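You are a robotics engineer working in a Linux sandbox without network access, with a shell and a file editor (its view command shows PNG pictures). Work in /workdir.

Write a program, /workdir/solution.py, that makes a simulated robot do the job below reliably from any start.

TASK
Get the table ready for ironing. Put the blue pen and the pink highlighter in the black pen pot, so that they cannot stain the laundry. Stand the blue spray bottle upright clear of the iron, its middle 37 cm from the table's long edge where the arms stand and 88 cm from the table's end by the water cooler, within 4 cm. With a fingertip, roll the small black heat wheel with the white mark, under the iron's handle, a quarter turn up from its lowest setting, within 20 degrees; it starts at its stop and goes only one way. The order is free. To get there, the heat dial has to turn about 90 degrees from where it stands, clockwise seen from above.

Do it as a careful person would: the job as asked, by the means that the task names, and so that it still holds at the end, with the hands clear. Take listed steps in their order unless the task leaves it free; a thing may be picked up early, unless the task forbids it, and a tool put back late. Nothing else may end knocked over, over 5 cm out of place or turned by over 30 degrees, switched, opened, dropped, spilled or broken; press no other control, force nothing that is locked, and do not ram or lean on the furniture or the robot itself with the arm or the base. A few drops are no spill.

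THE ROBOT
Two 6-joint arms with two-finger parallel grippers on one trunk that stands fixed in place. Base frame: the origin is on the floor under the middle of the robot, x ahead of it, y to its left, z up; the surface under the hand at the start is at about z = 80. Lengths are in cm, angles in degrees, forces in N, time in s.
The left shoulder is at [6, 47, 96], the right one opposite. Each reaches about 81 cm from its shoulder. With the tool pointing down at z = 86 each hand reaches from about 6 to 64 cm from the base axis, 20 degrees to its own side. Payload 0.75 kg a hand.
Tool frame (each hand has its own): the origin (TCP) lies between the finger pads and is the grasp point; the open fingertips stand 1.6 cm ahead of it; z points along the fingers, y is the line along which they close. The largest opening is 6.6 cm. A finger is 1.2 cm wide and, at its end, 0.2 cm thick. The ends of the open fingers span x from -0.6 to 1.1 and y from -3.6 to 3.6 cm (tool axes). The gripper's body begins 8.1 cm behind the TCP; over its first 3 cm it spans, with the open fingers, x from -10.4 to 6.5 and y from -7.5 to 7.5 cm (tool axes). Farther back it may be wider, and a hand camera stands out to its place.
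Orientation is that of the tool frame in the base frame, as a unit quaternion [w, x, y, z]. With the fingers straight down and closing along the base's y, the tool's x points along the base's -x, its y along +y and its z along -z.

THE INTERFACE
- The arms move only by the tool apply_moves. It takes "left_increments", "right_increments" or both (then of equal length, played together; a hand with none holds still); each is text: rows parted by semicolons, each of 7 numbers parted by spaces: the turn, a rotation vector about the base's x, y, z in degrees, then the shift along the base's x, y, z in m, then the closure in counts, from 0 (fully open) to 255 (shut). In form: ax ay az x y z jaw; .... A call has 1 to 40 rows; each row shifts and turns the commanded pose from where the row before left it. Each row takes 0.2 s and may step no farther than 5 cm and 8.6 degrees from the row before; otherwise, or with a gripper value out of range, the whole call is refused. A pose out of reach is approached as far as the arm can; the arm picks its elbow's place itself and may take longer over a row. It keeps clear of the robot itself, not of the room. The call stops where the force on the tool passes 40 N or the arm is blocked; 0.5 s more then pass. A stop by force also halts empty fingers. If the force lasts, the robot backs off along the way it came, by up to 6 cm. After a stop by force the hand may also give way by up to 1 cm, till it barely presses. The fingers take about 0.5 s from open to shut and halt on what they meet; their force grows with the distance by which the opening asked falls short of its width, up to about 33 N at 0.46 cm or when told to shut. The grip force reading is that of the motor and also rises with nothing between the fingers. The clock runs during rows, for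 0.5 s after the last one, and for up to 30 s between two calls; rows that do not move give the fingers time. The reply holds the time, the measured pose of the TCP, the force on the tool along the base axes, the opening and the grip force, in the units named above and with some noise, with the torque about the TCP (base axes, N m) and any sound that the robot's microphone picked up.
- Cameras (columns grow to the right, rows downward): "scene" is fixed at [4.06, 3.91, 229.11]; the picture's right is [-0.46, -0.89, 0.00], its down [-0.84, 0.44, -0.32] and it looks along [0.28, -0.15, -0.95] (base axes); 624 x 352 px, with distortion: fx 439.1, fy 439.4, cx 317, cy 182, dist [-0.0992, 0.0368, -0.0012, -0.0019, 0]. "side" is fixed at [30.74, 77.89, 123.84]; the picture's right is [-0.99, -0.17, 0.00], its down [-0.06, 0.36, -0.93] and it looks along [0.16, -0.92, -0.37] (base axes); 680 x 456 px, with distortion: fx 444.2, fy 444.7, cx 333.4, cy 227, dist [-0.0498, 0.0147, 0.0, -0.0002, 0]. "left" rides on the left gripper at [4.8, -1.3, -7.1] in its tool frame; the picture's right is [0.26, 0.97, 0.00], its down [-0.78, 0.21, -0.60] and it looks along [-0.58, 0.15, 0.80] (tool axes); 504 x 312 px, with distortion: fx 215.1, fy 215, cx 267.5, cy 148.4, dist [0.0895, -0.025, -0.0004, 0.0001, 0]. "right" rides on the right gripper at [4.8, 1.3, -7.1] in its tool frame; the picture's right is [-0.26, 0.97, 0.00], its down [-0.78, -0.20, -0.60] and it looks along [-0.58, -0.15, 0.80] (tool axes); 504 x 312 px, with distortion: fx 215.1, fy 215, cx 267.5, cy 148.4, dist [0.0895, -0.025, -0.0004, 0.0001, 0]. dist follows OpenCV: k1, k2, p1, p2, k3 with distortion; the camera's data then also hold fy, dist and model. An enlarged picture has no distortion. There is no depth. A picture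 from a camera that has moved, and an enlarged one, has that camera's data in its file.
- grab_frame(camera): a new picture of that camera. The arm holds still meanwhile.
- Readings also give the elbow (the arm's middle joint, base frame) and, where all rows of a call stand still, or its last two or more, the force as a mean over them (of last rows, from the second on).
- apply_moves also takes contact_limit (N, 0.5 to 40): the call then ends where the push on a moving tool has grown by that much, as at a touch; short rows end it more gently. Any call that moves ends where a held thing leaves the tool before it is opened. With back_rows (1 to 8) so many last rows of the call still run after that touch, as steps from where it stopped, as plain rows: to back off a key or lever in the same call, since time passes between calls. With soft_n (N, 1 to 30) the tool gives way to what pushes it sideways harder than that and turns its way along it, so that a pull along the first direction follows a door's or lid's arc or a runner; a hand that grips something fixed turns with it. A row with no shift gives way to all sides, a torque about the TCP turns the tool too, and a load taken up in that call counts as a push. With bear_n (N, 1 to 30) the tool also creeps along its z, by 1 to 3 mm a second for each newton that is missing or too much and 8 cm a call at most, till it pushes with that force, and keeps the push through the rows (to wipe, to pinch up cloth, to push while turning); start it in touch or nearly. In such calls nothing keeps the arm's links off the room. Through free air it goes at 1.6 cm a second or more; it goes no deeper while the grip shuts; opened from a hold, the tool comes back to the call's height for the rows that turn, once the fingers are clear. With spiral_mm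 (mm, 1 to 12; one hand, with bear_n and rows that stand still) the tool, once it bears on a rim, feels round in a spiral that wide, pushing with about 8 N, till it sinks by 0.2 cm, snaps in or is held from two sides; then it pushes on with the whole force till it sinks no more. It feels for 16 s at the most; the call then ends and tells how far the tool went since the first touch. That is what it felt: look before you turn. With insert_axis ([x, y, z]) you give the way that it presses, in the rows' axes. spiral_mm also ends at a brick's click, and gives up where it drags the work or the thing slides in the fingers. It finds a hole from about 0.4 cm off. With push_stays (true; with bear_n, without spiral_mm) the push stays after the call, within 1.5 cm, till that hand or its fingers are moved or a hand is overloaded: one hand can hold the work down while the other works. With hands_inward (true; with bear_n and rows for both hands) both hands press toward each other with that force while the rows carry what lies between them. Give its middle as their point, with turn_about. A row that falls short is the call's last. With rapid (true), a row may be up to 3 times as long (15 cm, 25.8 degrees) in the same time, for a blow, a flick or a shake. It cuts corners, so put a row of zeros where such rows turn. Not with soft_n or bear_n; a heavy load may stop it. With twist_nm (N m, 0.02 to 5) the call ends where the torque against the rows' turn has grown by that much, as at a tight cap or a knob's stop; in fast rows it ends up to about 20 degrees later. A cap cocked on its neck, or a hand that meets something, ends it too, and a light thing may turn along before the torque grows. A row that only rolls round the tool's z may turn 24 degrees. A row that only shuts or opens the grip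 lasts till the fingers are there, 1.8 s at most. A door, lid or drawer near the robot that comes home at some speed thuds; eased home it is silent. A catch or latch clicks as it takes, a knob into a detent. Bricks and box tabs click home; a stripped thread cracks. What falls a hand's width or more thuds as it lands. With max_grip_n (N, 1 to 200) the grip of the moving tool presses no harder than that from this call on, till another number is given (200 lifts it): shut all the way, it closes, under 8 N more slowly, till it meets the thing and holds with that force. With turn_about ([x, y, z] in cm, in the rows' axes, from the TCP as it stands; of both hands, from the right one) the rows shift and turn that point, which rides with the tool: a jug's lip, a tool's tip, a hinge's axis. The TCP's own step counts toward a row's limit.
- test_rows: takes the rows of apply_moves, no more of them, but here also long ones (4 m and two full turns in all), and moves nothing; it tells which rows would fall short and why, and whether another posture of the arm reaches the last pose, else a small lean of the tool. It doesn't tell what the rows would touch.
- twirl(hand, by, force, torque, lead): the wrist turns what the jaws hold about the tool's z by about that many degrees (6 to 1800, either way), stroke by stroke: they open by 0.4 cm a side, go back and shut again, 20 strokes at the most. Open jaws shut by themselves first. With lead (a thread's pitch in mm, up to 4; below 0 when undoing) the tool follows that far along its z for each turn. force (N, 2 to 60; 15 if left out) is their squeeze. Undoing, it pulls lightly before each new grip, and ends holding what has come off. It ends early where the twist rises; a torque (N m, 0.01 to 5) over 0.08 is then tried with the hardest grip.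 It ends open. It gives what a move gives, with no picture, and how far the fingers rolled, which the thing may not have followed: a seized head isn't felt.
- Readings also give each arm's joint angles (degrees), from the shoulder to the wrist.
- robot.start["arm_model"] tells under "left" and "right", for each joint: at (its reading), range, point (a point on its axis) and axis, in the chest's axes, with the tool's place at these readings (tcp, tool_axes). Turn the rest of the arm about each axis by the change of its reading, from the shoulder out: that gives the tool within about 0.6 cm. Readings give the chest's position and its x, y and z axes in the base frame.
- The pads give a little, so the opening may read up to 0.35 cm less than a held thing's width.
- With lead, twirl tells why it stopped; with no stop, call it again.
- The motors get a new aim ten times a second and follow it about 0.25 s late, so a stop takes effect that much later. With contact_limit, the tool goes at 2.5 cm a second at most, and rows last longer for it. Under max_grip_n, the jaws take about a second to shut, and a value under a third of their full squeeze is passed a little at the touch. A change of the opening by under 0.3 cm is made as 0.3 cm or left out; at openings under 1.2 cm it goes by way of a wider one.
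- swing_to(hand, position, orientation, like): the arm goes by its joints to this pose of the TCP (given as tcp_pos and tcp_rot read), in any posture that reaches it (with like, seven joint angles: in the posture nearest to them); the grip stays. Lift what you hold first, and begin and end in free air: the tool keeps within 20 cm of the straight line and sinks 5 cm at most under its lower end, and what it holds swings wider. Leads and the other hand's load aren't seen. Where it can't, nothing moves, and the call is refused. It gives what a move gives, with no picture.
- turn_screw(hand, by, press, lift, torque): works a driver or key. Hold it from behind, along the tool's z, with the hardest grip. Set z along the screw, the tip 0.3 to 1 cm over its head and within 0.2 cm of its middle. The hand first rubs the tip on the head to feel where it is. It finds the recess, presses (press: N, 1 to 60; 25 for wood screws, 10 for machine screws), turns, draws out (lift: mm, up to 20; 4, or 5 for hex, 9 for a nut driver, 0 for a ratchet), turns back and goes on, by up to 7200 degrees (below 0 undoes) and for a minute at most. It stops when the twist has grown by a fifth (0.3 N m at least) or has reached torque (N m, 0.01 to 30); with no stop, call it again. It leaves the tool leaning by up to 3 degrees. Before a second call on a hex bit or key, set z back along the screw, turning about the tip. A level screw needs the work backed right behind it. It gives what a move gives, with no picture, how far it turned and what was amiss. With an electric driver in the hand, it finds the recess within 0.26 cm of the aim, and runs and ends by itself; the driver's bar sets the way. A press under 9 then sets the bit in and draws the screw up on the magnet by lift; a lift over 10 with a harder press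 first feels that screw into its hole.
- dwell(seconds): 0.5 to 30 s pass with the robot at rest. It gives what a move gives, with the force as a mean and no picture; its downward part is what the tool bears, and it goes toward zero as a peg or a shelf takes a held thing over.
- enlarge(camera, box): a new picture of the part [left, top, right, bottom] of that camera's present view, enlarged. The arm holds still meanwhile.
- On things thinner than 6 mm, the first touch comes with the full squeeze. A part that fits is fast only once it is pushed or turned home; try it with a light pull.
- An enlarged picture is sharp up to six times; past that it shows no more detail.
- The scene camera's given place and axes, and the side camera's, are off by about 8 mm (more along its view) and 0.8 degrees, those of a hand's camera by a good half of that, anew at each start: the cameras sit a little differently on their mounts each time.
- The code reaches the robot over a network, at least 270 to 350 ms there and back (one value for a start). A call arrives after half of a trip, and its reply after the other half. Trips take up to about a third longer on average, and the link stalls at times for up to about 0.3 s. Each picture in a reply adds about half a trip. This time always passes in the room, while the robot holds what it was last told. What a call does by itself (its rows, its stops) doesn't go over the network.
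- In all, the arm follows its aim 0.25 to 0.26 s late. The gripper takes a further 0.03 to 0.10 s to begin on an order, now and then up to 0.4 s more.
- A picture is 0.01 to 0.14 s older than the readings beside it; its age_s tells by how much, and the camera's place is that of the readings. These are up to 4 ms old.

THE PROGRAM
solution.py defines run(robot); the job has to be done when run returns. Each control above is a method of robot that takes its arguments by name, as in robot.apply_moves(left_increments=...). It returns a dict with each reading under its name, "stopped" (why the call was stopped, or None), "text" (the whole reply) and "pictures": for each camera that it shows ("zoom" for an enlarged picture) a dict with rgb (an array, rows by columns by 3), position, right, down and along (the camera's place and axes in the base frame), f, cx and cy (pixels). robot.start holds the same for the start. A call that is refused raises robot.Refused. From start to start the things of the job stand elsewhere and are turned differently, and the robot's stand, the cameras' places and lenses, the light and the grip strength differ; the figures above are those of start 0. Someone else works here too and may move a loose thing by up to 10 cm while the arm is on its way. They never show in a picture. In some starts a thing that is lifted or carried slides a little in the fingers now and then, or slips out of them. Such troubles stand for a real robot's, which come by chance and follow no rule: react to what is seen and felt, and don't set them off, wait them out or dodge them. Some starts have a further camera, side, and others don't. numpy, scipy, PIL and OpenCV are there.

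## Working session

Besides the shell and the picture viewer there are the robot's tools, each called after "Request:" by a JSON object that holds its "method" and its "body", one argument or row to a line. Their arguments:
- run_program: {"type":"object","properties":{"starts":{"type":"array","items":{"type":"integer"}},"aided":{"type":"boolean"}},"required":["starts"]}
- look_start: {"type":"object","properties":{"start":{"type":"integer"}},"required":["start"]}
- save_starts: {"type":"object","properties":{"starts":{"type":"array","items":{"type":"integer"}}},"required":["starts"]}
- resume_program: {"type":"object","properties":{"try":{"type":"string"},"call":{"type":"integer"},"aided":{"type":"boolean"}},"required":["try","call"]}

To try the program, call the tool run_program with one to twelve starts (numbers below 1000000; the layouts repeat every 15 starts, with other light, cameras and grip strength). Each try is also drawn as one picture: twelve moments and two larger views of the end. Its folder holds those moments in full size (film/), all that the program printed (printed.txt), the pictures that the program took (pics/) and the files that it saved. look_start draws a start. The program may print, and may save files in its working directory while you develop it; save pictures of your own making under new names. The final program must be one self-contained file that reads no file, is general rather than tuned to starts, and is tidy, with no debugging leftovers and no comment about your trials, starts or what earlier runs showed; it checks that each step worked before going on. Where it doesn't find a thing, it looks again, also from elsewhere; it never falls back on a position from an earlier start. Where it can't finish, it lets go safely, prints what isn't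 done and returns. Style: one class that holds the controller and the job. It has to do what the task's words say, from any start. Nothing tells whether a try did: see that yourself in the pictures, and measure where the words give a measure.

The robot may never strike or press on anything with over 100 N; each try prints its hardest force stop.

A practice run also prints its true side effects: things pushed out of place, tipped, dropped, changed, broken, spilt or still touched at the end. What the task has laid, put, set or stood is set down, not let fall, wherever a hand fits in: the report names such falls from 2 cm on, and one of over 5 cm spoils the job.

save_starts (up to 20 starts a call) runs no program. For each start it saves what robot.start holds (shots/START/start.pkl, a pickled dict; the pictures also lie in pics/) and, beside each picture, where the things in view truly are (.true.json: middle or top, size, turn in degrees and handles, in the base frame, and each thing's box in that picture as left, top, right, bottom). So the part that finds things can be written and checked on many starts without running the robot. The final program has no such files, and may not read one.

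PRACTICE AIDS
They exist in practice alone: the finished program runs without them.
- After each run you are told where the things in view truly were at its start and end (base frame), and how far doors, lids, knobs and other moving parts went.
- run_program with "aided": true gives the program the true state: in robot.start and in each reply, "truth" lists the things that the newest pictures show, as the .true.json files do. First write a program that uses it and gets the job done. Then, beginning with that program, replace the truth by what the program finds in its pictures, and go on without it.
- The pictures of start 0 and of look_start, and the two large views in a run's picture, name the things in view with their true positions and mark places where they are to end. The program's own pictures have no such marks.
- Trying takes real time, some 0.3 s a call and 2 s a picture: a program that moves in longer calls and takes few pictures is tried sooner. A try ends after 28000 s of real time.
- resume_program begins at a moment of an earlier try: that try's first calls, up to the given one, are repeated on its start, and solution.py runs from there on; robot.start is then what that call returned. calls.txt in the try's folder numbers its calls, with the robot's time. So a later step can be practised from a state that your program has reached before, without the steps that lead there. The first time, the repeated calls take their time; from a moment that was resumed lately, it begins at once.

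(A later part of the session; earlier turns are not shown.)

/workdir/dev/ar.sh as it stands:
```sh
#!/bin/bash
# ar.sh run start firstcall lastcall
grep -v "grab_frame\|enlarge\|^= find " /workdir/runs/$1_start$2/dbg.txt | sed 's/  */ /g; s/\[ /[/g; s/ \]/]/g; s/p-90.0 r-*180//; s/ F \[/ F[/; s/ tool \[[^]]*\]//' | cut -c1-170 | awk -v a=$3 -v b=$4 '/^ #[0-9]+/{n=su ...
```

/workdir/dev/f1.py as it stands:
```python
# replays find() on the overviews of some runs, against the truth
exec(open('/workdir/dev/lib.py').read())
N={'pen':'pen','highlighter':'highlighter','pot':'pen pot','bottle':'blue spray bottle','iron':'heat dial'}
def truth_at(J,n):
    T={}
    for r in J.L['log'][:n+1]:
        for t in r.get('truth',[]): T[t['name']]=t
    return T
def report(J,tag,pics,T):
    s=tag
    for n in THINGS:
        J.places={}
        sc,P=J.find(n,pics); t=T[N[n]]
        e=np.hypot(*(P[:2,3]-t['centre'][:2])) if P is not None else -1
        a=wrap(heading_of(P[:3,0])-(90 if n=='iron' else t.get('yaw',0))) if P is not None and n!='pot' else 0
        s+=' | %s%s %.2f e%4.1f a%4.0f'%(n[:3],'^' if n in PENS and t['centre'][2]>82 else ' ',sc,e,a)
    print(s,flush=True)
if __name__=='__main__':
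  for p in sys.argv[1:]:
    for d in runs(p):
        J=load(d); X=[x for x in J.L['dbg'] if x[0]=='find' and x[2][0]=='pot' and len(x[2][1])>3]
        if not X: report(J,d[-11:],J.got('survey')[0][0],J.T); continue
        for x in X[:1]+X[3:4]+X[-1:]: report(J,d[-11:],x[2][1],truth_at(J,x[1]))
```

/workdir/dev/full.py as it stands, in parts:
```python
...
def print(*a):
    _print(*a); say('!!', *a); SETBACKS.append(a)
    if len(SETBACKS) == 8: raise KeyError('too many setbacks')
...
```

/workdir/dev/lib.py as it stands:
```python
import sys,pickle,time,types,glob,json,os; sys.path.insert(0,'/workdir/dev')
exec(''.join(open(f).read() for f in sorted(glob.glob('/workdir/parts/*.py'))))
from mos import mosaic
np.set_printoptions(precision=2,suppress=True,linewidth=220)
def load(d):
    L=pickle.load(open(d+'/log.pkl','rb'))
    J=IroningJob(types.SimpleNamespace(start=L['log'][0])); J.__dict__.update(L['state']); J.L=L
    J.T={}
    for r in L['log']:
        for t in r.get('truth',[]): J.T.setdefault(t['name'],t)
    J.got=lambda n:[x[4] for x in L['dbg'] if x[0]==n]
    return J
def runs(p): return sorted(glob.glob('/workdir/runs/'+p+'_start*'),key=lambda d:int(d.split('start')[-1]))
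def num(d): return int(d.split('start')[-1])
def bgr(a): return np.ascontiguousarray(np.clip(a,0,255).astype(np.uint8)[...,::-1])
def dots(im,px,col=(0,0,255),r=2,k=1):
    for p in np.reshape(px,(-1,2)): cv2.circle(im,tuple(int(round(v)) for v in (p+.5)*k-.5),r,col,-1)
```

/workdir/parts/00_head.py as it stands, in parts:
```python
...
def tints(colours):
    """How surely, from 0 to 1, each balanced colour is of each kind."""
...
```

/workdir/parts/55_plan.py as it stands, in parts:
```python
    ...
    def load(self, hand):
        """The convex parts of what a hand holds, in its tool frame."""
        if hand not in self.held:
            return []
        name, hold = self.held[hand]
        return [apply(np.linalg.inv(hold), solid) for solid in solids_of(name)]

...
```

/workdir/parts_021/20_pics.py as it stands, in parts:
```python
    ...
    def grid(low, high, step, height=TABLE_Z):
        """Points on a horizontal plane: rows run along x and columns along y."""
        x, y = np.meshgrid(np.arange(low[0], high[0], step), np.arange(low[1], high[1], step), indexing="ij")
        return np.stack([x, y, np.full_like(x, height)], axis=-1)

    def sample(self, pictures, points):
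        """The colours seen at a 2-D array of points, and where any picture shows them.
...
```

Request:
{"method": "run_program", "body": {
  "starts": [6,21,23,24,25,26,27,28,30,31,32,33],
  "aided": true
}}

```text
start 6: the program ran to its end; ended at 416 s after 200 calls; force stops 0; side effects: none; picture: runs/023_start6/film.png
truly, at the start (base frame, cm): heat dial middle [74.0, -21.0, 86.3], turned to 0.0 degrees (shut 0.0, open 210.0); pen middle [42.1, 24.8, 80.5], turned -168.0 degrees; pen pot middle [42.8, 14.1, 84.9], turned 65.0 degrees; highlighter middle [41.6, -9.4, 80.8], turned 13.0 degrees; blue spray bottle middle [56.0, -5.0, 86.9], turned -90.0 degrees; packing table top [89.0, 17.0, 80.0], turned -90.0 degrees; strip of tape middle [41.5, -79.8, 80.0], turned -90.0 degrees; strip of tape middle [47.5, -79.8, 80.0], turned -90.0 degrees; trigger middle [56.0, -1.5, 94.3], turned to -0.0 degrees (shut 0.0, open 20.0); strip of tape middle [53.5, -79.8, 80.0], turned -90.0 degrees; spray head middle [56.0, -3.9, 89.5], turned -90.0 degrees
truly, at the end (base frame, cm): heat dial middle [74.0, -21.0, 86.3], turned to 83.6 degrees (shut 0.0, open 210.0); pen middle [43.5, 13.8, 86.3], turned 2.0 degrees; pen pot middle [42.9, 13.9, 84.9], turned 62.0 degrees; highlighter middle [43.7, 15.5, 86.4], turned -126.0 degrees; blue spray bottle middle [66.4, 26.8, 86.9], turned -37.0 degrees; packing table top [89.0, 17.0, 80.0], turned -90.0 degrees; strip of tape middle [41.5, -79.8, 80.0], turned -90.0 degrees; strip of tape middle [47.5, -79.8, 80.0], turned -90.0 degrees
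truly, parts that move: heat dial turns from 0 (shut) to 210 (open) degrees: 0 at the start, 0 to 83.6 on the way, 83.6 at the end; trigger turns from 0 (shut) to 20 (open) degrees: -0 at the start, -0 to -0 on the way, -0 at the end
The table is ready for ironing.

start 21: the program ran to its end; ended at 524 s after 290 calls; force stops 0; side effects: none; picture: runs/023_start21/film.png
truly, at the start (base frame, cm): heat dial middle [74.0, -21.0, 86.3], turned to 0.0 degrees (shut 0.0, open 210.0); pen middle [42.1, 24.8, 80.5], turned -168.0 degrees; pen pot middle [42.8, 14.1, 84.9], turned 65.0 degrees; highlighter middle [41.6, -9.4, 80.8], turned 13.0 degrees; blue spray bottle middle [56.0, -5.0, 86.9], turned -90.0 degrees; packing table top [89.0, 17.0, 80.0], turned -90.0 degrees; strip of tape middle [41.5, -79.8, 80.0], turned -90.0 degrees; strip of tape middle [47.5, -79.8, 80.0], turned -90.0 degrees; trigger middle [56.0, -1.5, 94.3], turned to -0.0 degrees (shut 0.0, open 20.0); spray head middle [56.0, -3.9, 89.5], turned -90.0 degrees; strip of tape middle [53.5, -79.8, 80.0], turned -90.0 degrees
truly, at the end (base frame, cm): heat dial middle [74.0, -21.0, 86.3], turned to 82.3 degrees (shut 0.0, open 210.0); pen middle [43.3, 14.2, 86.3], turned 11.0 degrees; pen pot middle [42.8, 14.0, 84.9], turned 64.0 degrees; highlighter middle [43.5, 15.7, 86.4], turned -124.0 degrees; blue spray bottle middle [65.9, 27.2, 86.9], turned -2.0 degrees; packing table top [89.0, 17.0, 80.0], turned -90.0 degrees; strip of tape middle [41.5, -79.8, 80.0], turned -90.0 degrees; strip of tape middle [47.5, -79.8, 80.0], turned -90.0 degrees
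truly, parts that move: heat dial turns from 0 (shut) to 210 (open) degrees: 0 at the start, 0 to 82.4 on the way, 82.3 at the end; trigger turns from 0 (shut) to 20 (open) degrees: -0 at the start, -0 to -0 on the way, -0 at the end
The table is ready for ironing.

start 23: the program ran to its end; ended at 500 s after 255 calls; force stops 0; side effects: none; picture: runs/023_start23/film.png
truly, at the start (base frame, cm): heat dial middle [69.0, -21.0, 86.3], turned to 0.0 degrees (shut 0.0, open 210.0); pen middle [49.9, 32.4, 80.5], turned -43.0 degrees; pen pot middle [40.9, 12.8, 84.9], turned -137.0 degrees; highlighter middle [42.5, -32.4, 80.8], turned -176.0 degrees; blue spray bottle middle [51.0, -5.0, 86.9], turned -90.0 degrees; packing table top [84.0, 17.0, 80.0], turned -90.0 degrees; trigger middle [51.0, -1.5, 94.3], turned to -0.0 degrees (shut 0.0, open 20.0); spray head middle [51.0, -3.9, 89.5], turned -90.0 degrees; strip of tape middle [36.5, -79.8, 80.0], turned -90.0 degrees; strip of tape middle [42.5, -79.8, 80.0], turned -90.0 degrees; strip of tape middle [48.5, -79.8, 80.0], turned -90.0 degrees
truly, at the end (base frame, cm): heat dial middle [69.0, -21.0, 86.3], turned to 90.6 degrees (shut 0.0, open 210.0); pen middle [40.5, 9.6, 86.3], turned 116.0 degrees; pen pot middle [40.9, 10.3, 84.9], turned -139.0 degrees; highlighter middle [41.7, 12.1, 86.5], turned 90.0 degrees; blue spray bottle middle [60.1, 27.7, 86.9], turned -4.0 degrees; packing table top [84.0, 17.0, 80.0], turned -90.0 degrees; strip of tape middle [36.5, -79.8, 80.0], turned -90.0 degrees; strip of tape middle [42.5, -79.8, 80.0], turned -90.0 degrees; strip of tape middle [48.5, -79.8, 80.0], turned -90.0 degrees
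truly, parts that move: heat dial turns from 0 (shut) to 210 (open) degrees: 0 at the start, 0 to 90.6 on the way, 90.6 at the end; trigger turns from 0 (shut) to 20 (open) degrees: -0 at the start, -0 to -0 on the way, -0 at the end
Setback: the highlighter is no longer where it was seen
Setback: the highlighter slipped out of the fingers
The table is ready for ironing.

start 24: the program ran to its end; ended at 432 s after 220 calls; force stops 0; side effects: none; picture: runs/023_start24/film.png
truly, at the start (base frame, cm): heat dial middle [74.0, -21.0, 86.3], turned to 0.0 degrees (shut 0.0, open 210.0); pen middle [47.2, 36.9, 80.5], turned 42.0 degrees; pen pot middle [46.6, 2.4, 84.9], turned 5.0 degrees; highlighter middle [41.7, -26.9, 80.8], turned -30.0 degrees; blue spray bottle middle [56.0, -5.0, 86.9], turned -90.0 degrees; packing table top [89.0, 17.0, 80.0], turned -90.0 degrees; strip of tape middle [41.5, -79.8, 80.0], turned -90.0 degrees; strip of tape middle [47.5, -79.8, 80.0], turned -90.0 degrees; strip of tape middle [53.5, -79.8, 80.0], turned -90.0 degrees; spray head middle [56.0, -3.9, 89.5], turned -90.0 degrees
truly, at the end (base frame, cm): heat dial middle [74.0, -21.0, 86.3], turned to 83.6 degrees (shut 0.0, open 210.0); pen middle [47.4, 2.9, 86.3], turned -17.0 degrees; pen pot middle [46.6, 2.4, 84.9], turned 5.0 degrees; highlighter middle [47.5, 1.0, 86.4], turned -75.0 degrees; blue spray bottle middle [65.5, 27.3, 86.9], turned -3.0 degrees; packing table top [89.0, 17.0, 80.0], turned -90.0 degrees; strip of tape middle [41.5, -79.8, 80.0], turned -90.0 degrees; strip of tape middle [47.5, -79.8, 80.0], turned -90.0 degrees
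truly, parts that move: heat dial turns from 0 (shut) to 210 (open) degrees: 0 at the start, 0 to 83.6 on the way, 83.6 at the end; trigger turns from 0 (shut) to 20 (open) degrees: -0 at the start, -0 to -0 on the way, -0 at the end
The table is ready for ironing.

start 25: the program ran to its end; ended at 518 s after 284 calls; force stops 0; side effects: none; picture: runs/023_start25/film.png
truly, at the start (base frame, cm): heat dial middle [69.0, -16.0, 86.3], turned to 0.0 degrees (shut 0.0, open 210.0); pen middle [41.4, 21.9, 80.5], turned -171.0 degrees; pen pot middle [40.6, 5.6, 84.9], turned 172.0 degrees; highlighter middle [41.1, -22.3, 80.8], turned 35.0 degrees; blue spray bottle middle [51.0, 0.0, 86.9], turned -90.0 degrees; packing table top [84.0, 22.0, 80.0], turned -90.0 degrees; trigger middle [51.0, 3.5, 94.3], turned to -0.0 degrees (shut 0.0, open 20.0); spray head middle [51.0, 1.1, 89.5], turned -90.0 degrees
truly, at the end (base frame, cm): heat dial middle [69.0, -16.0, 86.3], turned to 81.2 degrees (shut 0.0, open 210.0); pen middle [41.3, 5.2, 86.3], turned 13.0 degrees; pen pot middle [40.6, 5.6, 84.9], turned 172.0 degrees; highlighter middle [40.9, 7.3, 86.4], turned 83.0 degrees; blue spray bottle middle [61.1, 32.5, 86.9], turned -14.0 degrees; packing table top [84.0, 22.0, 80.0], turned -90.0 degrees; strip of tape middle [36.5, -74.8, 80.0], turned -90.0 degrees; strip of tape middle [42.5, -74.8, 80.0], turned -90.0 degrees; strip of tape middle [48.5, -74.8, 80.0], turned -90.0 degrees
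truly, parts that move: heat dial turns from 0 (shut) to 210 (open) degrees: 0 at the start, 0 to 81.2 on the way, 81.2 at the end; trigger turns from 0 (shut) to 20 (open) degrees: -0 at the start, -0 to -0 on the way, -0 at the end
The table is ready for ironing.

start 26: the program ran to its end; ended at 517 s after 265 calls; force stops 0; side effects: none; picture: runs/023_start26/film.png
truly, at the start (base frame, cm): heat dial middle [69.0, -26.0, 86.3], turned to 0.0 degrees (shut 0.0, open 210.0); pen middle [44.6, 19.0, 80.5], turned -6.0 degrees; pen pot middle [48.6, 9.2, 84.9], turned 148.0 degrees; highlighter middle [34.0, -20.4, 80.8], turned 111.0 degrees; blue spray bottle middle [51.0, -10.0, 86.9], turned -90.0 degrees; packing table top [84.0, 12.0, 80.0], turned -90.0 degrees; trigger middle [51.0, -6.5, 94.3], turned to -0.0 degrees (shut 0.0, open 20.0); spray head middle [51.0, -8.9, 89.5], turned -90.0 degrees; strip of tape middle [36.5, -84.8, 80.0], turned -90.0 degrees; strip of tape middle [42.5, -84.8, 80.0], turned -90.0 degrees; strip of tape middle [48.5, -84.8, 80.0], turned -90.0 degrees
truly, at the end (base frame, cm): heat dial middle [69.0, -26.0, 86.3], turned to 88.1 degrees (shut 0.0, open 210.0); pen middle [48.9, 8.2, 86.2], turned 164.0 degrees; pen pot middle [48.6, 9.1, 84.9], turned 148.0 degrees; highlighter middle [49.2, 9.8, 86.2], turned 73.0 degrees; blue spray bottle middle [61.5, 22.4, 86.9], turned -48.0 degrees; packing table top [84.0, 12.0, 80.0], turned -90.0 degrees; strip of tape middle [36.5, -84.8, 80.0], turned -90.0 degrees; strip of tape middle [42.5, -84.8, 80.0], turned -90.0 degrees
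truly, parts that move: heat dial turns from 0 (shut) to 210 (open) degrees: 0 at the start, 0 to 88.1 on the way, 88.1 at the end; trigger turns from 0 (shut) to 20 (open) degrees: -0 at the start, -0 to -0 on the way, -0 at the end
Setback: no hand can bring the highlighter to its place
Setback: no hand can bring the highlighter to its place
Setback: no hand can bring the pen to its place
Setback: the pen slipped out of the fingers
The table is ready for ironing.

start 27: the program ran to its end; ended at 476 s after 246 calls; force stops 0; side effects: none; picture: runs/023_start27/film.png
truly, at the start (base frame, cm): heat dial middle [69.0, -16.0, 86.3], turned to 0.0 degrees (shut 0.0, open 210.0); pen middle [43.8, 39.8, 80.5], turned -98.0 degrees; pen pot middle [43.7, 17.8, 84.9], turned -73.0 degrees; highlighter middle [35.6, -17.6, 80.8], turned 159.0 degrees; blue spray bottle middle [51.0, 0.0, 86.9], turned -90.0 degrees; packing table top [84.0, 22.0, 80.0], turned -90.0 degrees; trigger middle [51.0, 3.5, 94.3], turned to -0.0 degrees (shut 0.0, open 20.0); strip of tape middle [36.5, -74.8, 80.0], turned -90.0 degrees; spray head middle [51.0, 1.1, 89.5], turned -90.0 degrees; strip of tape middle [42.5, -74.8, 80.0], turned -90.0 degrees; strip of tape middle [48.5, -74.8, 80.0], turned -90.0 degrees; creased handkerchief middle [65.8, -56.3, 80.1], its own corners [[51.8, -43.6, 80.1], [52.8, -68.4, 80.2], [78.2, -68.1, 80.1], [77.3, -43.2, 80.1]], 100% lying open
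truly, at the end (base frame, cm): heat dial middle [69.0, -16.0, 86.3], turned to 95.6 degrees (shut 0.0, open 210.0); pen middle [44.5, 18.8, 86.4], turned 162.0 degrees; pen pot middle [43.7, 17.8, 84.9], turned -73.0 degrees; highlighter middle [45.3, 17.1, 86.4], turned 160.0 degrees; blue spray bottle middle [60.7, 32.1, 86.9], turned -13.0 degrees; packing table top [84.0, 22.0, 80.0], turned -90.0 degrees; strip of tape middle [36.5, -74.8, 80.0], turned -90.0 degrees; strip of tape middle [42.5, -74.8, 80.0], turned -90.0 degrees; strip of tape middle [48.5, -74.8, 80.0], turned -90.0 degrees
truly, parts that move: heat dial turns from 0 (shut) to 210 (open) degrees: 0 at the start, 0 to 95.6 on the way, 95.6 at the end; trigger turns from 0 (shut) to 20 (open) degrees: -0 at the start, -0 to -0 on the way, -0 at the end
The table is ready for ironing.

start 28: the program ran to its end; ended at 489 s after 243 calls; force stops 0; side effects: none; picture: runs/023_start28/film.png
truly, at the start (base frame, cm): heat dial middle [74.0, -21.0, 86.3], turned to 0.0 degrees (shut 0.0, open 210.0); pen middle [49.8, 29.6, 80.5], turned 44.0 degrees; pen pot middle [45.0, 10.2, 84.9], turned -14.0 degrees; highlighter middle [46.6, -14.7, 80.8], turned -153.0 degrees; blue spray bottle middle [56.0, -5.0, 86.9], turned -90.0 degrees; packing table top [89.0, 17.0, 80.0], turned -90.0 degrees; strip of tape middle [41.5, -79.8, 80.0], turned -90.0 degrees; strip of tape middle [47.5, -79.8, 80.0], turned -90.0 degrees; trigger middle [56.0, -1.5, 94.3], turned to -0.0 degrees (shut 0.0, open 20.0); spray head middle [56.0, -3.9, 89.5], turned -90.0 degrees; strip of tape middle [53.5, -79.8, 80.0], turned -90.0 degrees
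truly, at the end (base frame, cm): heat dial middle [74.0, -21.0, 86.3], turned to 83.2 degrees (shut 0.0, open 210.0); pen middle [44.3, 9.2, 86.3], turned 121.0 degrees; pen pot middle [45.0, 10.1, 84.9], turned -15.0 degrees; highlighter middle [45.6, 10.0, 85.9], turned 56.0 degrees; blue spray bottle middle [66.2, 26.8, 86.9], turned -1.0 degrees; packing table top [89.0, 17.0, 80.0], turned -90.0 degrees; strip of tape middle [41.5, -79.8, 80.0], turned -90.0 degrees; strip of tape middle [47.5, -79.8, 80.0], turned -90.0 degrees
truly, parts that move: heat dial turns from 0 (shut) to 210 (open) degrees: 0 at the start, 0 to 83.2 on the way, 83.2 at the end; trigger turns from 0 (shut) to 20 (open) degrees: -0 at the start, -0 to -0 on the way, -0 at the end
Setback: the highlighter is no longer where it was seen
The table is ready for ironing.

start 30: the program ran to its end; ended at 498 s after 259 calls; force stops 0; side effects: none; picture: runs/023_start30/film.png
truly, at the start (base frame, cm): heat dial middle [69.0, -21.0, 86.3], turned to 0.0 degrees (shut 0.0, open 210.0); pen middle [40.1, 27.9, 80.5], turned -149.0 degrees; pen pot middle [44.5, 16.5, 84.9], turned 171.0 degrees; highlighter middle [44.7, -4.3, 80.8], turned 91.0 degrees; blue spray bottle middle [51.0, -5.0, 86.9], turned -90.0 degrees; packing table top [84.0, 17.0, 80.0], turned -90.0 degrees; strip of tape middle [36.5, -79.8, 80.0], turned -90.0 degrees; trigger middle [51.0, -1.5, 94.3], turned to -0.0 degrees (shut 0.0, open 20.0); spray head middle [51.0, -3.9, 89.5], turned -90.0 degrees; strip of tape middle [42.5, -79.8, 80.0], turned -90.0 degrees; strip of tape middle [48.5, -79.8, 80.0], turned -90.0 degrees; creased handkerchief middle [65.8, -61.3,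 80.1], its own corners [[51.8, -48.6, 80.1], [52.7, -73.4, 80.2], [78.2, -73.1, 80.1], [77.3, -48.2, 80.1]], 100% lying open
truly, at the end (base frame, cm): heat dial middle [69.0, -21.0, 86.3], turned to 84.5 degrees (shut 0.0, open 210.0); pen middle [44.7, 17.8, 86.4], turned -170.0 degrees; pen pot middle [44.5, 16.5, 84.9], turned 171.0 degrees; highlighter middle [45.9, 16.5, 86.3], turned -163.0 degrees; blue spray bottle middle [60.3, 26.0, 86.9], turned -50.0 degrees; packing table top [84.0, 17.0, 80.0], turned -90.0 degrees; strip of tape middle [36.5, -79.8, 80.0], turned -90.0 degrees; strip of tape middle [42.5, -79.8, 80.0], turned -90.0 degrees; strip of tape middle [48.5, -79.8, 80.0], turned -90.0 degrees
truly, parts that move: heat dial turns from 0 (shut) to 210 (open) degrees: 0 at the start, 0 to 84.5 on the way, 84.5 at the end; trigger turns from 0 (shut) to 20 (open) degrees: -0 at the start, -0 to -0 on the way, -0 at the end
The table is ready for ironing.

start 31: the program ran to its end; ended at 471 s after 239 calls; force stops 0; side effects: none; picture: runs/023_start31/film.png
truly, at the start (base frame, cm): heat dial middle [69.0, -31.0, 86.3], turned to 0.0 degrees (shut 0.0, open 210.0); pen middle [38.6, 15.6, 80.5], turned -73.0 degrees; pen pot middle [46.0, -3.5, 84.9], turned 37.0 degrees; highlighter middle [33.5, -22.8, 80.8], turned 52.0 degrees; blue spray bottle middle [51.0, -15.0, 86.9], turned -90.0 degrees; packing table top [84.0, 7.0, 80.0], turned -90.0 degrees; trigger middle [51.0, -11.5, 94.3], turned to -0.0 degrees (shut 0.0, open 20.0); strip of tape middle [36.5, -89.8, 80.0], turned -90.0 degrees; spray head middle [51.0, -13.9, 89.5], turned -90.0 degrees; strip of tape middle [42.5, -89.8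, 80.0], turned -90.0 degrees; strip of tape middle [48.5, -89.8, 80.0], turned -90.0 degrees
truly, at the end (base frame, cm): heat dial middle [69.0, -31.0, 86.3], turned to 83.5 degrees (shut 0.0, open 210.0); pen middle [46.2, -4.0, 86.2], turned 123.0 degrees; pen pot middle [46.0, -3.5, 84.9], turned 37.0 degrees; highlighter middle [46.9, -1.9, 86.4], turned -111.0 degrees; blue spray bottle middle [60.2, 17.6, 86.9], turned -23.0 degrees; packing table top [84.0, 7.0, 80.0], turned -90.0 degrees; strip of tape middle [36.5, -89.8, 80.0], turned -90.0 degrees
truly, parts that move: heat dial turns from 0 (shut) to 210 (open) degrees: 0 at the start, 0 to 83.7 on the way, 83.5 at the end; trigger turns from 0 (shut) to 20 (open) degrees: -0 at the start, -0 to -0 on the way, -0 at the end
The table is ready for ironing.

start 32: the program ran to its end; ended at 480 s after 241 calls; force stops 0; side effects: none; picture: runs/023_start32/film.png
truly, at the start (base frame, cm): heat dial middle [69.0, -21.0, 86.3], turned to 0.0 degrees (shut 0.0, open 210.0); pen middle [48.3, 34.1, 80.5], turned 100.0 degrees; pen pot middle [42.4, 8.4, 84.9], turned 173.0 degrees; highlighter middle [31.9, -21.3, 80.8], turned -103.0 degrees; blue spray bottle middle [51.0, -5.0, 86.9], turned -90.0 degrees; packing table top [84.0, 17.0, 80.0], turned -90.0 degrees; strip of tape middle [36.5, -79.8, 80.0], turned -90.0 degrees; strip of tape middle [42.5, -79.8, 80.0], turned -90.0 degrees; strip of tape middle [48.5, -79.8, 80.0], turned -90.0 degrees; trigger middle [51.0, -1.5, 94.3], turned to -0.0 degrees (shut 0.0, open 20.0); spray head middle [51.0, -3.9, 89.5], turned -90.0 degrees; creased handkerchief middle [65.8, -61.3, 80.1], its own corners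 [[51.8, -48.6, 80.1], [52.7, -73.4, 80.2], [78.2, -73.1, 80.1], [77.3, -48.2, 80.1]], 100% lying open
truly, at the end (base frame, cm): heat dial middle [69.0, -21.0, 86.3], turned to 91.6 degrees (shut 0.0, open 210.0); pen middle [42.0, 11.0, 87.0], turned 26.0 degrees; pen pot middle [42.4, 8.4, 84.9], turned 173.0 degrees; highlighter middle [43.4, 9.6, 86.4], turned -134.0 degrees; blue spray bottle middle [60.1, 27.3, 86.9], turned -51.0 degrees; packing table top [84.0, 17.0, 80.0], turned -90.0 degrees; strip of tape middle [36.5, -79.8, 80.0], turned -90.0 degrees; strip of tape middle [42.5, -79.8, 80.0], turned -90.0 degrees; strip of tape middle [48.5, -79.8, 80.0], turned -90.0 degrees
truly, parts that move: heat dial turns from 0 (shut) to 210 (open) degrees: 0 at the start, 0 to 91.6 on the way, 91.6 at the end; trigger turns from 0 (shut) to 20 (open) degrees: -0 at the start, -0 to -0 on the way, -0 at the end
Setback: something has been moved
The table is ready for ironing.

start 33: the program ran to its end; ended at 477 s after 245 calls; force stops 0; side effects: none; picture: runs/023_start33/film.png
truly, at the start (base frame, cm): heat dial middle [69.0, -21.0, 86.3], turned to 0.0 degrees (shut 0.0, open 210.0); pen middle [48.5, 29.4, 80.5], turned 97.0 degrees; pen pot middle [45.2, 15.0, 84.9], turned -173.0 degrees; highlighter middle [42.8, -30.4, 80.8], turned 5.0 degrees; blue spray bottle middle [51.0, -5.0, 86.9], turned -90.0 degrees; packing table top [84.0, 17.0, 80.0], turned -90.0 degrees; trigger middle [51.0, -1.5, 94.3], turned to -0.0 degrees (shut 0.0, open 20.0); spray head middle [51.0, -3.9, 89.5], turned -90.0 degrees; strip of tape middle [36.5, -79.8, 80.0], turned -90.0 degrees; strip of tape middle [42.5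, -79.8, 80.0], turned -90.0 degrees; strip of tape middle [48.5, -79.8, 80.0], turned -90.0 degrees
truly, at the end (base frame, cm): heat dial middle [69.0, -21.0, 86.3], turned to 90.9 degrees (shut 0.0, open 210.0); pen middle [45.9, 15.9, 86.4], turned -4.0 degrees; pen pot middle [45.2, 15.0, 84.9], turned -173.0 degrees; highlighter middle [46.2, 14.7, 86.2], turned -4.0 degrees; blue spray bottle middle [60.4, 26.2, 86.9], turned -5.0 degrees; packing table top [84.0, 17.0, 80.0], turned -90.0 degrees; strip of tape middle [36.5, -79.8, 80.0], turned -90.0 degrees; strip of tape middle [42.5, -79.8, 80.0], turned -90.0 degrees; strip of tape middle [48.5, -79.8, 80.0], turned -90.0 degrees
truly, parts that move: heat dial turns from 0 (shut) to 210 (open) degrees: 0 at the start, 0 to 90.9 on the way, 90.9 at the end; trigger turns from 0 (shut) to 20 (open) degrees: -0 at the start, -0 to -0 on the way, -0 at the end
The table is ready for ironing.
```

```bash
cd /workdir; python dev/an.py 023
```

```text
6 | off bot1.2 hig0.5 pen0.6 | wheel 46>50 28>32 | #59 bottle 0.5 (confirm left bottle); #68 bottle 0.5 (lower left <64.83)
21 | off bot0.8 hig0.6 pen0.8 | wheel 46>18 46>21 46>21 26>9 19>12 | #65 bottle 0.4 (confirm left bottle); #74 bottle 0.3 (lower left <64.90)
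23 | off pen0.9 bot0.8 hig15.0 | wheel 46>58 20>33 | #121 highlighter 5.0 (confirm right highligh); #124 Setback: the highlighter is no longer where it was seen; #149 Setback: the highlighter slipped out of the fingers; #240 pot 0.9 (lower right <41.64); #241 pot 1.7 (lower right <41.85)
24 | off bot0.5 hig0.6 pen0.9 | wheel 46>52 29>31 | #59 bottle 0.3 (confirm left bottle)
25 | off bot0.5 hig0.3 pen0.6 | wheel 46>16 46>20 46>16 35>17 19>12 | 
26 | off bot0.8 hig0.6 pen6.0 | wheel 46>53 29>33 | #65 bottle 0.3 (confirm left bottle); #75 bottle 0.3 (lower left <59.69); #122 Setback: no hand can bring the highlighter to its place; #129 Setback: no hand can bring the highlighter to its place; #136 Setback: no hand can bring the pen to its place; #159 Setback: the pen slipped out of the fingers
27 | off bot0.3 hig0.3 pen0.6 | wheel 46>42 44>54 | #65 bottle 0.2 (confirm left bottle); HO:hig
28 | off bot0.4 hig0.6 pen0.8 | wheel 46>53 25>30 | #66 bottle 0.7 (confirm left bottle); #94 highlighter 5.6 tilt125 (confirm right highligh); #97 Setback: the highlighter is no longer where it was seen
30 | off bot0.9 hig0.8 pen0.5 | wheel 46>56 20>26 | HO:hig
31 | off bot0.3 hig0.3 pen0.9 | wheel 46>46 38>38 | HO:bot
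32 | off bot0.3 hig0.4 pen0.9 | wheel 46>51 32>29 8>9 | #119 pen 8.8 tilt179 (confirm left pen); #121 Setback: something has been moved
33 | off bot0.8 hig0.9 pen1.4 | wheel 46>51 32>39 | HO:hig
```

```bash
cd /workdir; grep -v "grab_frame\|enlarge" runs/023_start26/dbg.txt | grep "= find\|= plan\|Setback\|put_away\|turn_wheel" | sed 's/\[pic.*\] -> /-> /' | cut -c1-120 | sed -n 1,200p | awk '/put_away highlighter/{c++} c>=1' | head -60; dev/ar.sh 023 23 228 246
```

```text
> put_away highlighter 
= plan highlighter -> [right, <-4.90 0.00 1.56 h0 p60.0 r180>, False] 0.2s
= find bottle -> [0.60833865, <61.00 22.60 80.00 h-50 p-90.0 r180>] 0.5s
= find highlighter -> [0.85543704, <33.70 -20.40 80.00 h111 p-90.0 r180>] 0.2s
= find pen -> [0.1689367, <44.35 19.20 80.00 h176 p-90.0 r180>] 0.1s
= find iron -> [0.60039383, <68.85 -26.10 80.00 h-93 p-90.0 r-180>] 0.9s
= find pot -> [0.54558086, <48.15 9.30 80.00 h-180 p-90.0 r180>] 0.0s
= find bottle -> [0.60345566, <60.90 22.50 80.00 h-53 p-90.0 r-180>] 0.6s
= find highlighter -> [0.8374507, <33.68 -20.33 80.00 h111 p-90.0 r180>] 0.2s
= find pen -> [0.17161164, <44.35 19.20 80.00 h176 p-90.0 r180>] 0.1s
= find iron -> [0.59075457, <68.85 -26.10 80.00 h-93 p-90.0 r-180>] 0.9s
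= find pot -> [0.550528, <48.15 9.30 80.00 h-180 p-90.0 r180>] 0.0s
= find pen -> [0.00, None] 0.0s
= find iron -> [0.5839636, <68.85 -26.10 80.00 h-93 p-90.0 r-180>] 1.2s
= find pot -> [0.44288427, <48.35 7.85 80.00 h-180 p-90.0 r180>] 0.0s
= find bottle -> [0.496279, <61.00 22.40 80.00 h-54 p-90.0 r180>] 0.5s
= find pen -> [0.21936001, <33.50 12.75 80.00 h-135 p-90.0 r180>] 0.2s
= find iron -> [0.5908005, <68.85 -26.10 80.00 h-93 p-90.0 r-180>] 1.2s
= find pot -> [0.50465304, <45.75 -9.50 80.00 h-180 p-90.0 r180>] 0.0s
= find bottle -> [0.5955683, <61.05 22.40 80.00 h-51 p-90.0 r-180>] 0.5s
= find pot -> [0.46134806, <83.20 20.75 80.00 h-180 p-90.0 r180>] 0.2s
= find bottle -> [0.5977188, <60.90 22.05 80.00 h-59 p-90.0 r-180>] 1.0s
= find iron -> [0.6617968, <68.65 -26.15 80.00 h-92 p-90.0 r-180>] 2.1s
= find highlighter -> [0.58652794, <50.05 12.30 80.00 h-111 p-90.0 r-180>] 0.3s
= find pen -> [0.55231243, <44.45 19.25 80.00 h172 p-90.0 r-180>] 0.3s
> put_away highlighter 
!! Setback: no hand can bring the highlighter to its place
= find pot -> [0.45985505, <83.40 20.95 80.00 h-180 p-90.0 r180>] 0.2s
= find bottle -> [0.59809524, <61.00 22.05 80.00 h-59 p-90.0 r-180>] 1.1s
= find iron -> [0.66389877, <68.65 -26.15 80.00 h-92 p-90.0 r-180>] 2.1s
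= find highlighter -> [0.58749676, <50.05 12.30 80.00 h-111 p-90.0 r-180>] 0.3s
= find pen -> [0.5531394, <44.55 19.20 80.00 h172 p-90.0 r-180>] 0.2s
> put_away highlighter 
!! Setback: no hand can bring the highlighter to its place
= find pot -> [0.46313232, <83.20 20.75 80.00 h-180 p-90.0 r180>] 0.2s
= find bottle -> [0.60225344, <61.00 22.05 80.00 h-59 p-90.0 r-180>] 1.1s
= find iron -> [0.6648826, <68.65 -26.20 80.00 h-92 p-90.0 r-180>] 2.2s
= find highlighter -> [0.58539104, <50.25 12.80 80.00 h-111 p-90.0 r-180>] 0.3s
= find pen -> [0.55441487, <44.55 19.25 80.00 h172 p-90.0 r-180>] 0.3s
> put_away pen 
!! Setback: no hand can bring the pen to its place
= find pot -> [0.46347237, <48.25 9.15 80.00 h-180 p-90.0 r180>] 0.2s
= find bottle -> [0.5999444, <60.90 22.15 80.00 h-59 p-90.0 r-180>] 1.1s
= find iron -> [0.66421074, <68.65 -26.15 80.00 h-92 p-90.0 r-180>] 2.1s
= find highlighter -> [0.58636296, <50.15 12.50 80.00 h-111 p-90.0 r-180>] 0.3s
= find pen -> [0.5519967, <44.55 19.25 80.00 h172 p-90.0 r-180>] 0.3s
= find highlighter -> [0.5655207, <51.80 3.35 80.00 h135 p-90.0 r180>] 0.2s
= find_in_pot highlighter -> [6.14, <48.55 7.28 85.84 h148 p-29.1 r180>] 0.0s
> put_away pen 
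= plan pen -> [left, <-4.82 0.00 1.62 h0 p70.0 r180>, False] 0.2s
= find pen -> [0.5287304, <44.45 19.25 80.00 h172 p-90.0 r-180>] 0.2s
= find iron -> [0.584887, <68.85 -26.05 80.00 h-93 p-90.0 r-180>] 0.9s
= find pot -> [0.47156483, <47.50 6.70 80.00 h-180 p-90.0 r180>] 0.1s
= find bottle -> [0.61047524, <60.95 22.10 80.00 h-56 p-90.0 r180>] 0.5s
= find pen -> [0.35384476, <44.48 19.26 80.00 h172 p-90.0 r-180>] 0.2s
= find iron -> [0.5891862, <68.85 -26.00 80.00 h-93 p-90.0 r-180>] 1.0s
= find pot -> [0.4775742, <47.50 6.75 80.00 h-180 p-90.0 r180>] 0.1s
= find bottle -> [0.61185884, <60.95 22.10 80.00 h-56 p-90.0 r180>] 0.5s
!! Setback: the pen slipped out of the fingers
= find pot -> [0.4741312, <47.70 7.35 80.00 h-180 p-90.0 r180>] 0.2s
 #228 t440 r rows15 <41.40 -17.48 81.80 h-6 p70.0 r-179> F[-5 -4 3] w 4.67 0 q [46 27 104 -24 41 -110] 
 #229 t441 r rows1 <41.34 -17.53 81.79 h-7 p70.0 r-180> F[-3 -4 0] w 4.66 0 q [46 27 104 -24 42 -110] 
 #230 t444 r rows7 <41.30 -17.60 81.80 h-7 p70.3 r179> F[1 0 2] w 1.57 33 q [46 27 104 -24 42 -110] 
 #231 t446 r rows9 <41.07 -17.84 88.37 h-12 p71.2 r175> F[0 0 -9] w 1.57 32 q [46 20 100 -20 54 -117] 
 ~ in hand highlighter [45.5 -18.3 87.3] off [-0.25 0.14 -0.03] yaw 174.0 tilt 108.0 exp 1
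 #232 t447 r rows2 <41.28 -17.61 89.84 h-8 p70.5 r179> F[1 0 -8] w 1.57 32 q [46 18 100 -19 54 -117] 
 ~ in hand highlighter [45.7 -18. 88.9] off [-0.28 0.18 0.03] yaw 174.0 tilt 107.0 exp 0
> set_down right False 
> travel right <41.64 12.75 104.23 h72 p30.0 r0> 
 #233 t455 r rows31 <42.13 12.94 105.66 h70 p32.4 r-0> F[3 3 6] w 1.57 31 q [55 39 50 22 38 -26] 
 ~ in hand highlighter [41.6 12.6 100.3] off [-0.5 -0.24 -0.53] yaw 73.0 tilt 93.0 exp 77
= disturbed [42.14 12.3 86.45] pot -> False 1.6s
= bring right <function IroningJob.set_down.<locals>.places at 0x7f8707c41 -> <42.14 12.30 86.45 h-108 p-10.3 r-0> 1.9s
 #236 t458 r rows1 <41.42 13.13 102.20 h73 p31.9 r-0> F[12 16 2] w 1.57 32 q [55 39 56 30 33 -37] 
 ~ in hand highlighter [40.9 12.8 96.9] off [-0.5 -0.27 -0.47] yaw 75.0 tilt 93.0 exp 78
 #237 t459 r rows2 <41.80 12.82 102.90 h72 p31.0 r1> F[5 7 -6] w 1.57 32 q [55 39 57 31 33 -37] 
 ~ in hand highlighter [41.3 12.6 97.6] off [-0.45 -0.25 -0.47] yaw 72.0 tilt 93.0 exp 79
 #238 t460 r rows1 <41.71 12.73 103.99 h72 p30.2 r0> F[1 1 -7] w 1.57 33 q [55 38 57 31 33 -37] 
 ~ in hand highlighter [41.2 12.6 98.7] off [-0.51 -0.21 -0.46] yaw 73.0 tilt 93.0 exp 80
> lower right <41.64 12.75 98.73 h72 p30.0 r0> {firmest:4}
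 #239 t465 r rows20 <41.59 12.46 100.51 h72 p28.1 r-0> F[6 6 4] w 1.57 32 q [54 38 65 43 24 -51] 
 ~ in hand highlighter [41.2 12.5 94.9] off [-0.49 -0.19 -0.79] yaw 77.0 tilt 92.0 exp 82
 #240 t468 r rows12 <41.56 12.51 99.00 h72 p27.6 r-1> F[4 3 5] w 1.57 32 q [55 38 67 49 22 -57] 
 * moved pen [40.8 12.3 86.3 99. 110. 0.] -> [40.9 11.5 86.3 98. 107. 0.]
 * moved pot [40.9 12.8 84.9 -137. 0. 0.] -> [41. 11.9 84.9 -139. 0. 0.]
 ~ in hand highlighter [41.2 12.6 93.4] off [-0.49 -0.18 -0.78] yaw 79.0 tilt 91.0 exp 82
> lower right <41.85 11.41 91.43 h72 p30.0 r0> {firmest:4}
 #241 t473 r rows20 <41.64 11.51 94.89 h72 p27.9 r-1> F[2 1 4] w 1.57 32 q [54 40 73 66 19 -76] 
 * moved pen [40.9 11.5 86.3 98. 107. 0.] -> [40.4 9.5 86.3 115. 77. 0.]
 * moved pot [41. 11.9 84.9 -139. 0. 0.] -> [40.9 10.2 84.9 -139. 0. 0.]
 ~ in hand highlighter [41.3 11.4 89.2] off [-0.5 -0.34 -0.87] yaw 82.0 tilt 91.0 exp 82
 #242 t477 r rows17 <41.89 11.50 92.57 h72 p27.3 r-2> F[1 2 9] w 1.57 32 q [54 42 74 80 18 -90] 
 ~ in hand highlighter [41.6 11.4 86.9] off [-0.52 -0.37 -0.86] yaw 89.0 tilt 90.0 exp 82
 #243 t480 r rows10 <41.93 11.48 92.56 h71 p27.4 r-2> F[-2 -3 9] w 1.57 32 q [54 42 74 79 17 -90] 
 ~ in hand highlighter [41.6 11.4 86.9] off [-0.58 -0.33 -0.84] yaw 90.0 tilt 90.0 exp 82
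= disturbed [42.14 12.3 86.45] pot -> False 1.7s
 #246 t486 r rows7 <41.91 11.45 92.56 h72 p27.3 r-2> F[-1 0 -1] w 3.17 0 q [54 42 74 79 17 -90] 
 * moved highlighter [41.6 11.4 86.9 90. 90. 0.] -> [41.7 12.1 86.5 91. 90. 0.]
```

```bash
cd /workdir; cat > dev/d3.py <<'E'
exec(open('/workdir/dev/f1.py').read().split("if __name__")[0])
ims=[]
for a in sys.argv[1:]:
    d,k=a.split(':'); J=load('/workdir/runs/'+d); D=[x for x in J.L['dbg'] if x[0]=='find' and x[2][0]=='pot' and len(x[2][1])>3]; x=D[int(k)]
    pics=x[2][1]; sc,F=x[4]; T=truth_at(J,x[1]); c=np.array(T['pen pot']['centre']); print(a,x[1],round(sc,2),F[:2,3],c)
    g=J.grid(c-[9,10,0],c+[11,10,0],.0625); col,seen=J.sample(pics,g); t=tints(col)['mesh or pen']
    im=np.vstack([bgr(col*170),bgr(np.dstack([t*255]*3))]); ims.append(im)
cv2.imwrite('/workdir/v/a.png',np.hstack(ims))
E
python dev/d3.py 023_start26:0 023_start26:2 023_start26:-1 023_start24:2
cat > dev/d4.py <<'E'
exec(open('/workdir/dev/f1.py').read().split("if __name__")[0])
for p in sys.argv[1:]:
  for d in runs(p):
    J=load(d); s=d[-11:]; off=None
    for x in J.L['dbg']:
        if x[0]!='find' or len(x[2][1])<3 or x[4][1] is None: continue
        T=truth_at(J,x[1])
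        if x[2][0]=='pot':
            e=x[4][1][:2,3]-T['pen pot']['centre'][:2]
            if off is None: off=e; s+=' first %s'%e.round(1)
            s+=' %.2f/%.1f'%(x[4][0],np.linalg.norm(e-off))
    print(s)
E
python dev/d4.py 021 022 023
```

```text
023_start26:0 57 0.5 [47.6  6.9] [48.6  9.2 84.9]
023_start26:2 122 0.46 [83.2  20.75] [48.6  9.1 84.9]
023_start26:-1 265 0.49 [48.25  9.  ] [48.6  9.1 84.9]
023_start24:2 118 0.81 [46.65  2.05] [46.6  2.4 84.9]
/021_start4 first [0.1 0.2] 0.63/0.0 0.63/0.0 0.60/0.1 0.59/0.1 0.59/0.1
/021_start5 first [ 0.1 -0.2] 0.75/0.0 0.74/0.1 0.75/0.1 0.68/0.1 0.65/0.1 0.65/0.1
/021_start6 first [-0.1  0.2] 0.84/0.0 0.81/0.2 0.79/0.2 0.79/0.2
/021_start7 first [0.6 0. ] 0.67/0.0 0.67/0.0 0.67/0.0 0.62/0.1 0.61/0.1 0.60/0.1 0.60/0.1
/021_start8 first [ 0.5 -0.3] 0.76/0.0 0.72/0.0 0.72/0.0 0.66/0.0 0.66/0.0
/021_start9 first [ 0.3 -0.3] 0.63/0.0 0.63/0.0 0.59/0.2 0.58/0.2 0.58/0.2
021_start10 first [-0.2 -0.1] 0.67/0.0 0.67/0.1 0.68/0.2 0.63/0.2 0.62/0.2
021_start11 first [-0.5  0.1] 0.74/0.0 0.73/0.0 0.71/0.0 0.68/0.0 0.69/0.0
021_start12 first [ 0. -0.] 0.75/0.0 0.75/0.0 0.76/0.0 0.69/0.1 0.69/0.2 0.69/0.2
021_start13 first [ 0.4 -0. ] 0.72/0.0 0.72/0.0 0.72/0.0 0.72/0.0 0.65/0.2 0.64/0.2 0.64/0.2
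021_start14 first [-0.1 -0. ] 0.73/0.0 0.72/0.1 0.70/0.2 0.71/0.2 0.64/0.0 0.64/0.0
/022_start6 first [-0.1  0.2] 0.84/0.0 0.84/0.0 0.78/0.3 0.76/0.3 0.76/0.3 0.76/0.3 0.76/0.3 0.76/0.3 0.76/0.3
/022_start7 first [ 0.5 -0. ] 0.67/0.0 0.66/0.0 0.67/0.0 0.67/0.0 0.62/0.2 0.60/0.1 0.60/0.1
/022_start8 first [ 0.5 -0.3] 0.76/0.0 0.72/0.0 0.72/0.0 0.69/0.1 0.69/0.1
022_start13 first [ 0.3 -0. ] 0.71/0.0 0.71/0.0 0.71/0.0 0.64/0.3 0.61/0.3 0.61/0.2
022_start15 first [-0.2 -0.1] 0.68/0.0 0.68/0.0 0.68/0.0 0.63/0.2 0.59/0.2 0.58/0.2
022_start16 first [-0.  -0.1] 0.64/0.0 0.52/0.1 0.65/0.0 0.59/0.0 0.59/0.0 0.59/0.2 0.59/0.2
022_start17 first [ 0.1 -0. ] 0.80/0.0 0.80/0.0 0.79/0.2 0.78/0.2 0.78/0.2
022_start18 first [0.5 0.1] 0.77/0.0 0.75/0.1 0.75/0.1 0.74/0.2 0.71/0.3 0.72/0.3
022_start19 first [0.2 0.1] 0.65/0.0 0.65/0.0 0.63/0.3 0.63/0.3 0.60/0.2 0.60/0.2
022_start20 first [ 0.3 -0.1] 0.69/0.0 0.68/0.0 0.69/0.0 0.64/0.1 0.60/0.2 0.60/0.2
022_start22 first [0.8 0.1] 0.81/0.0 0.81/0.0 0.81/0.0 0.74/0.0 0.69/0.0 0.69/0.0
022_start29 first [ 0.1 -0.4] 0.65/0.0 0.66/0.1 0.66/0.1 0.61/0.1 0.61/0.1 0.69/0.1 0.62/0.1 0.62/0.1
/023_start6 first [-0.1  0.2] 0.84/0.0 0.84/0.1 0.79/0.3 0.76/0.2 0.76/0.2
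023_start21 first [-0.1  0. ] 0.67/0.0 0.67/0.0 0.66/0.2 0.61/0.3 0.61/0.3
023_start23 first [ 0.3 -0.1] 0.61/0.0 0.59/0.0 0.58/0.0 0.59/0.0 0.58/0.1 0.59/0.0 0.54/0.2
023_start24 first [ 0.3 -0.3] 0.82/0.0 0.83/0.0 0.81/0.2 0.77/0.3 0.77/0.3
023_start25 first [-0.1 -0.1] 0.69/0.0 0.69/0.0 0.64/0.1 0.61/0.1 0.61/0.1
023_start26 first [-1.  -2.3] 0.50/0.0 0.50/0.0 0.46/38.2 0.46/38.5 0.46/38.2 0.46/2.4 0.47/0.6 0.48/0.3 0.49/2.3
023_start27 first [0.1 0. ] 0.68/0.0 0.67/0.0 0.67/0.0 0.63/0.1 0.59/0.1 0.59/0.1
023_start28 first [0.5 0. ] 0.65/0.0 0.65/0.0 0.65/0.0 0.65/0.3 0.58/0.1 0.58/0.1
023_start30 first [ 0.4 -0.4] 0.68/0.0 0.68/0.1 0.68/0.1 0.66/0.2 0.62/0.2 0.62/0.2
023_start31 first [ 0.  -0.1] 0.76/0.0 0.74/0.1 0.77/0.0 0.77/0.1 0.74/0.1 0.74/0.1
023_start32 first [ 0.1 -0. ] 0.76/0.0 0.77/0.0 0.79/0.3 0.80/0.2 0.77/0.3 0.77/0.2
023_start33 first [ 0.4 -0. ] 0.61/0.0 0.62/0.0 0.61/0.1 0.56/0.1 0.55/0.2 0.56/0.2
```

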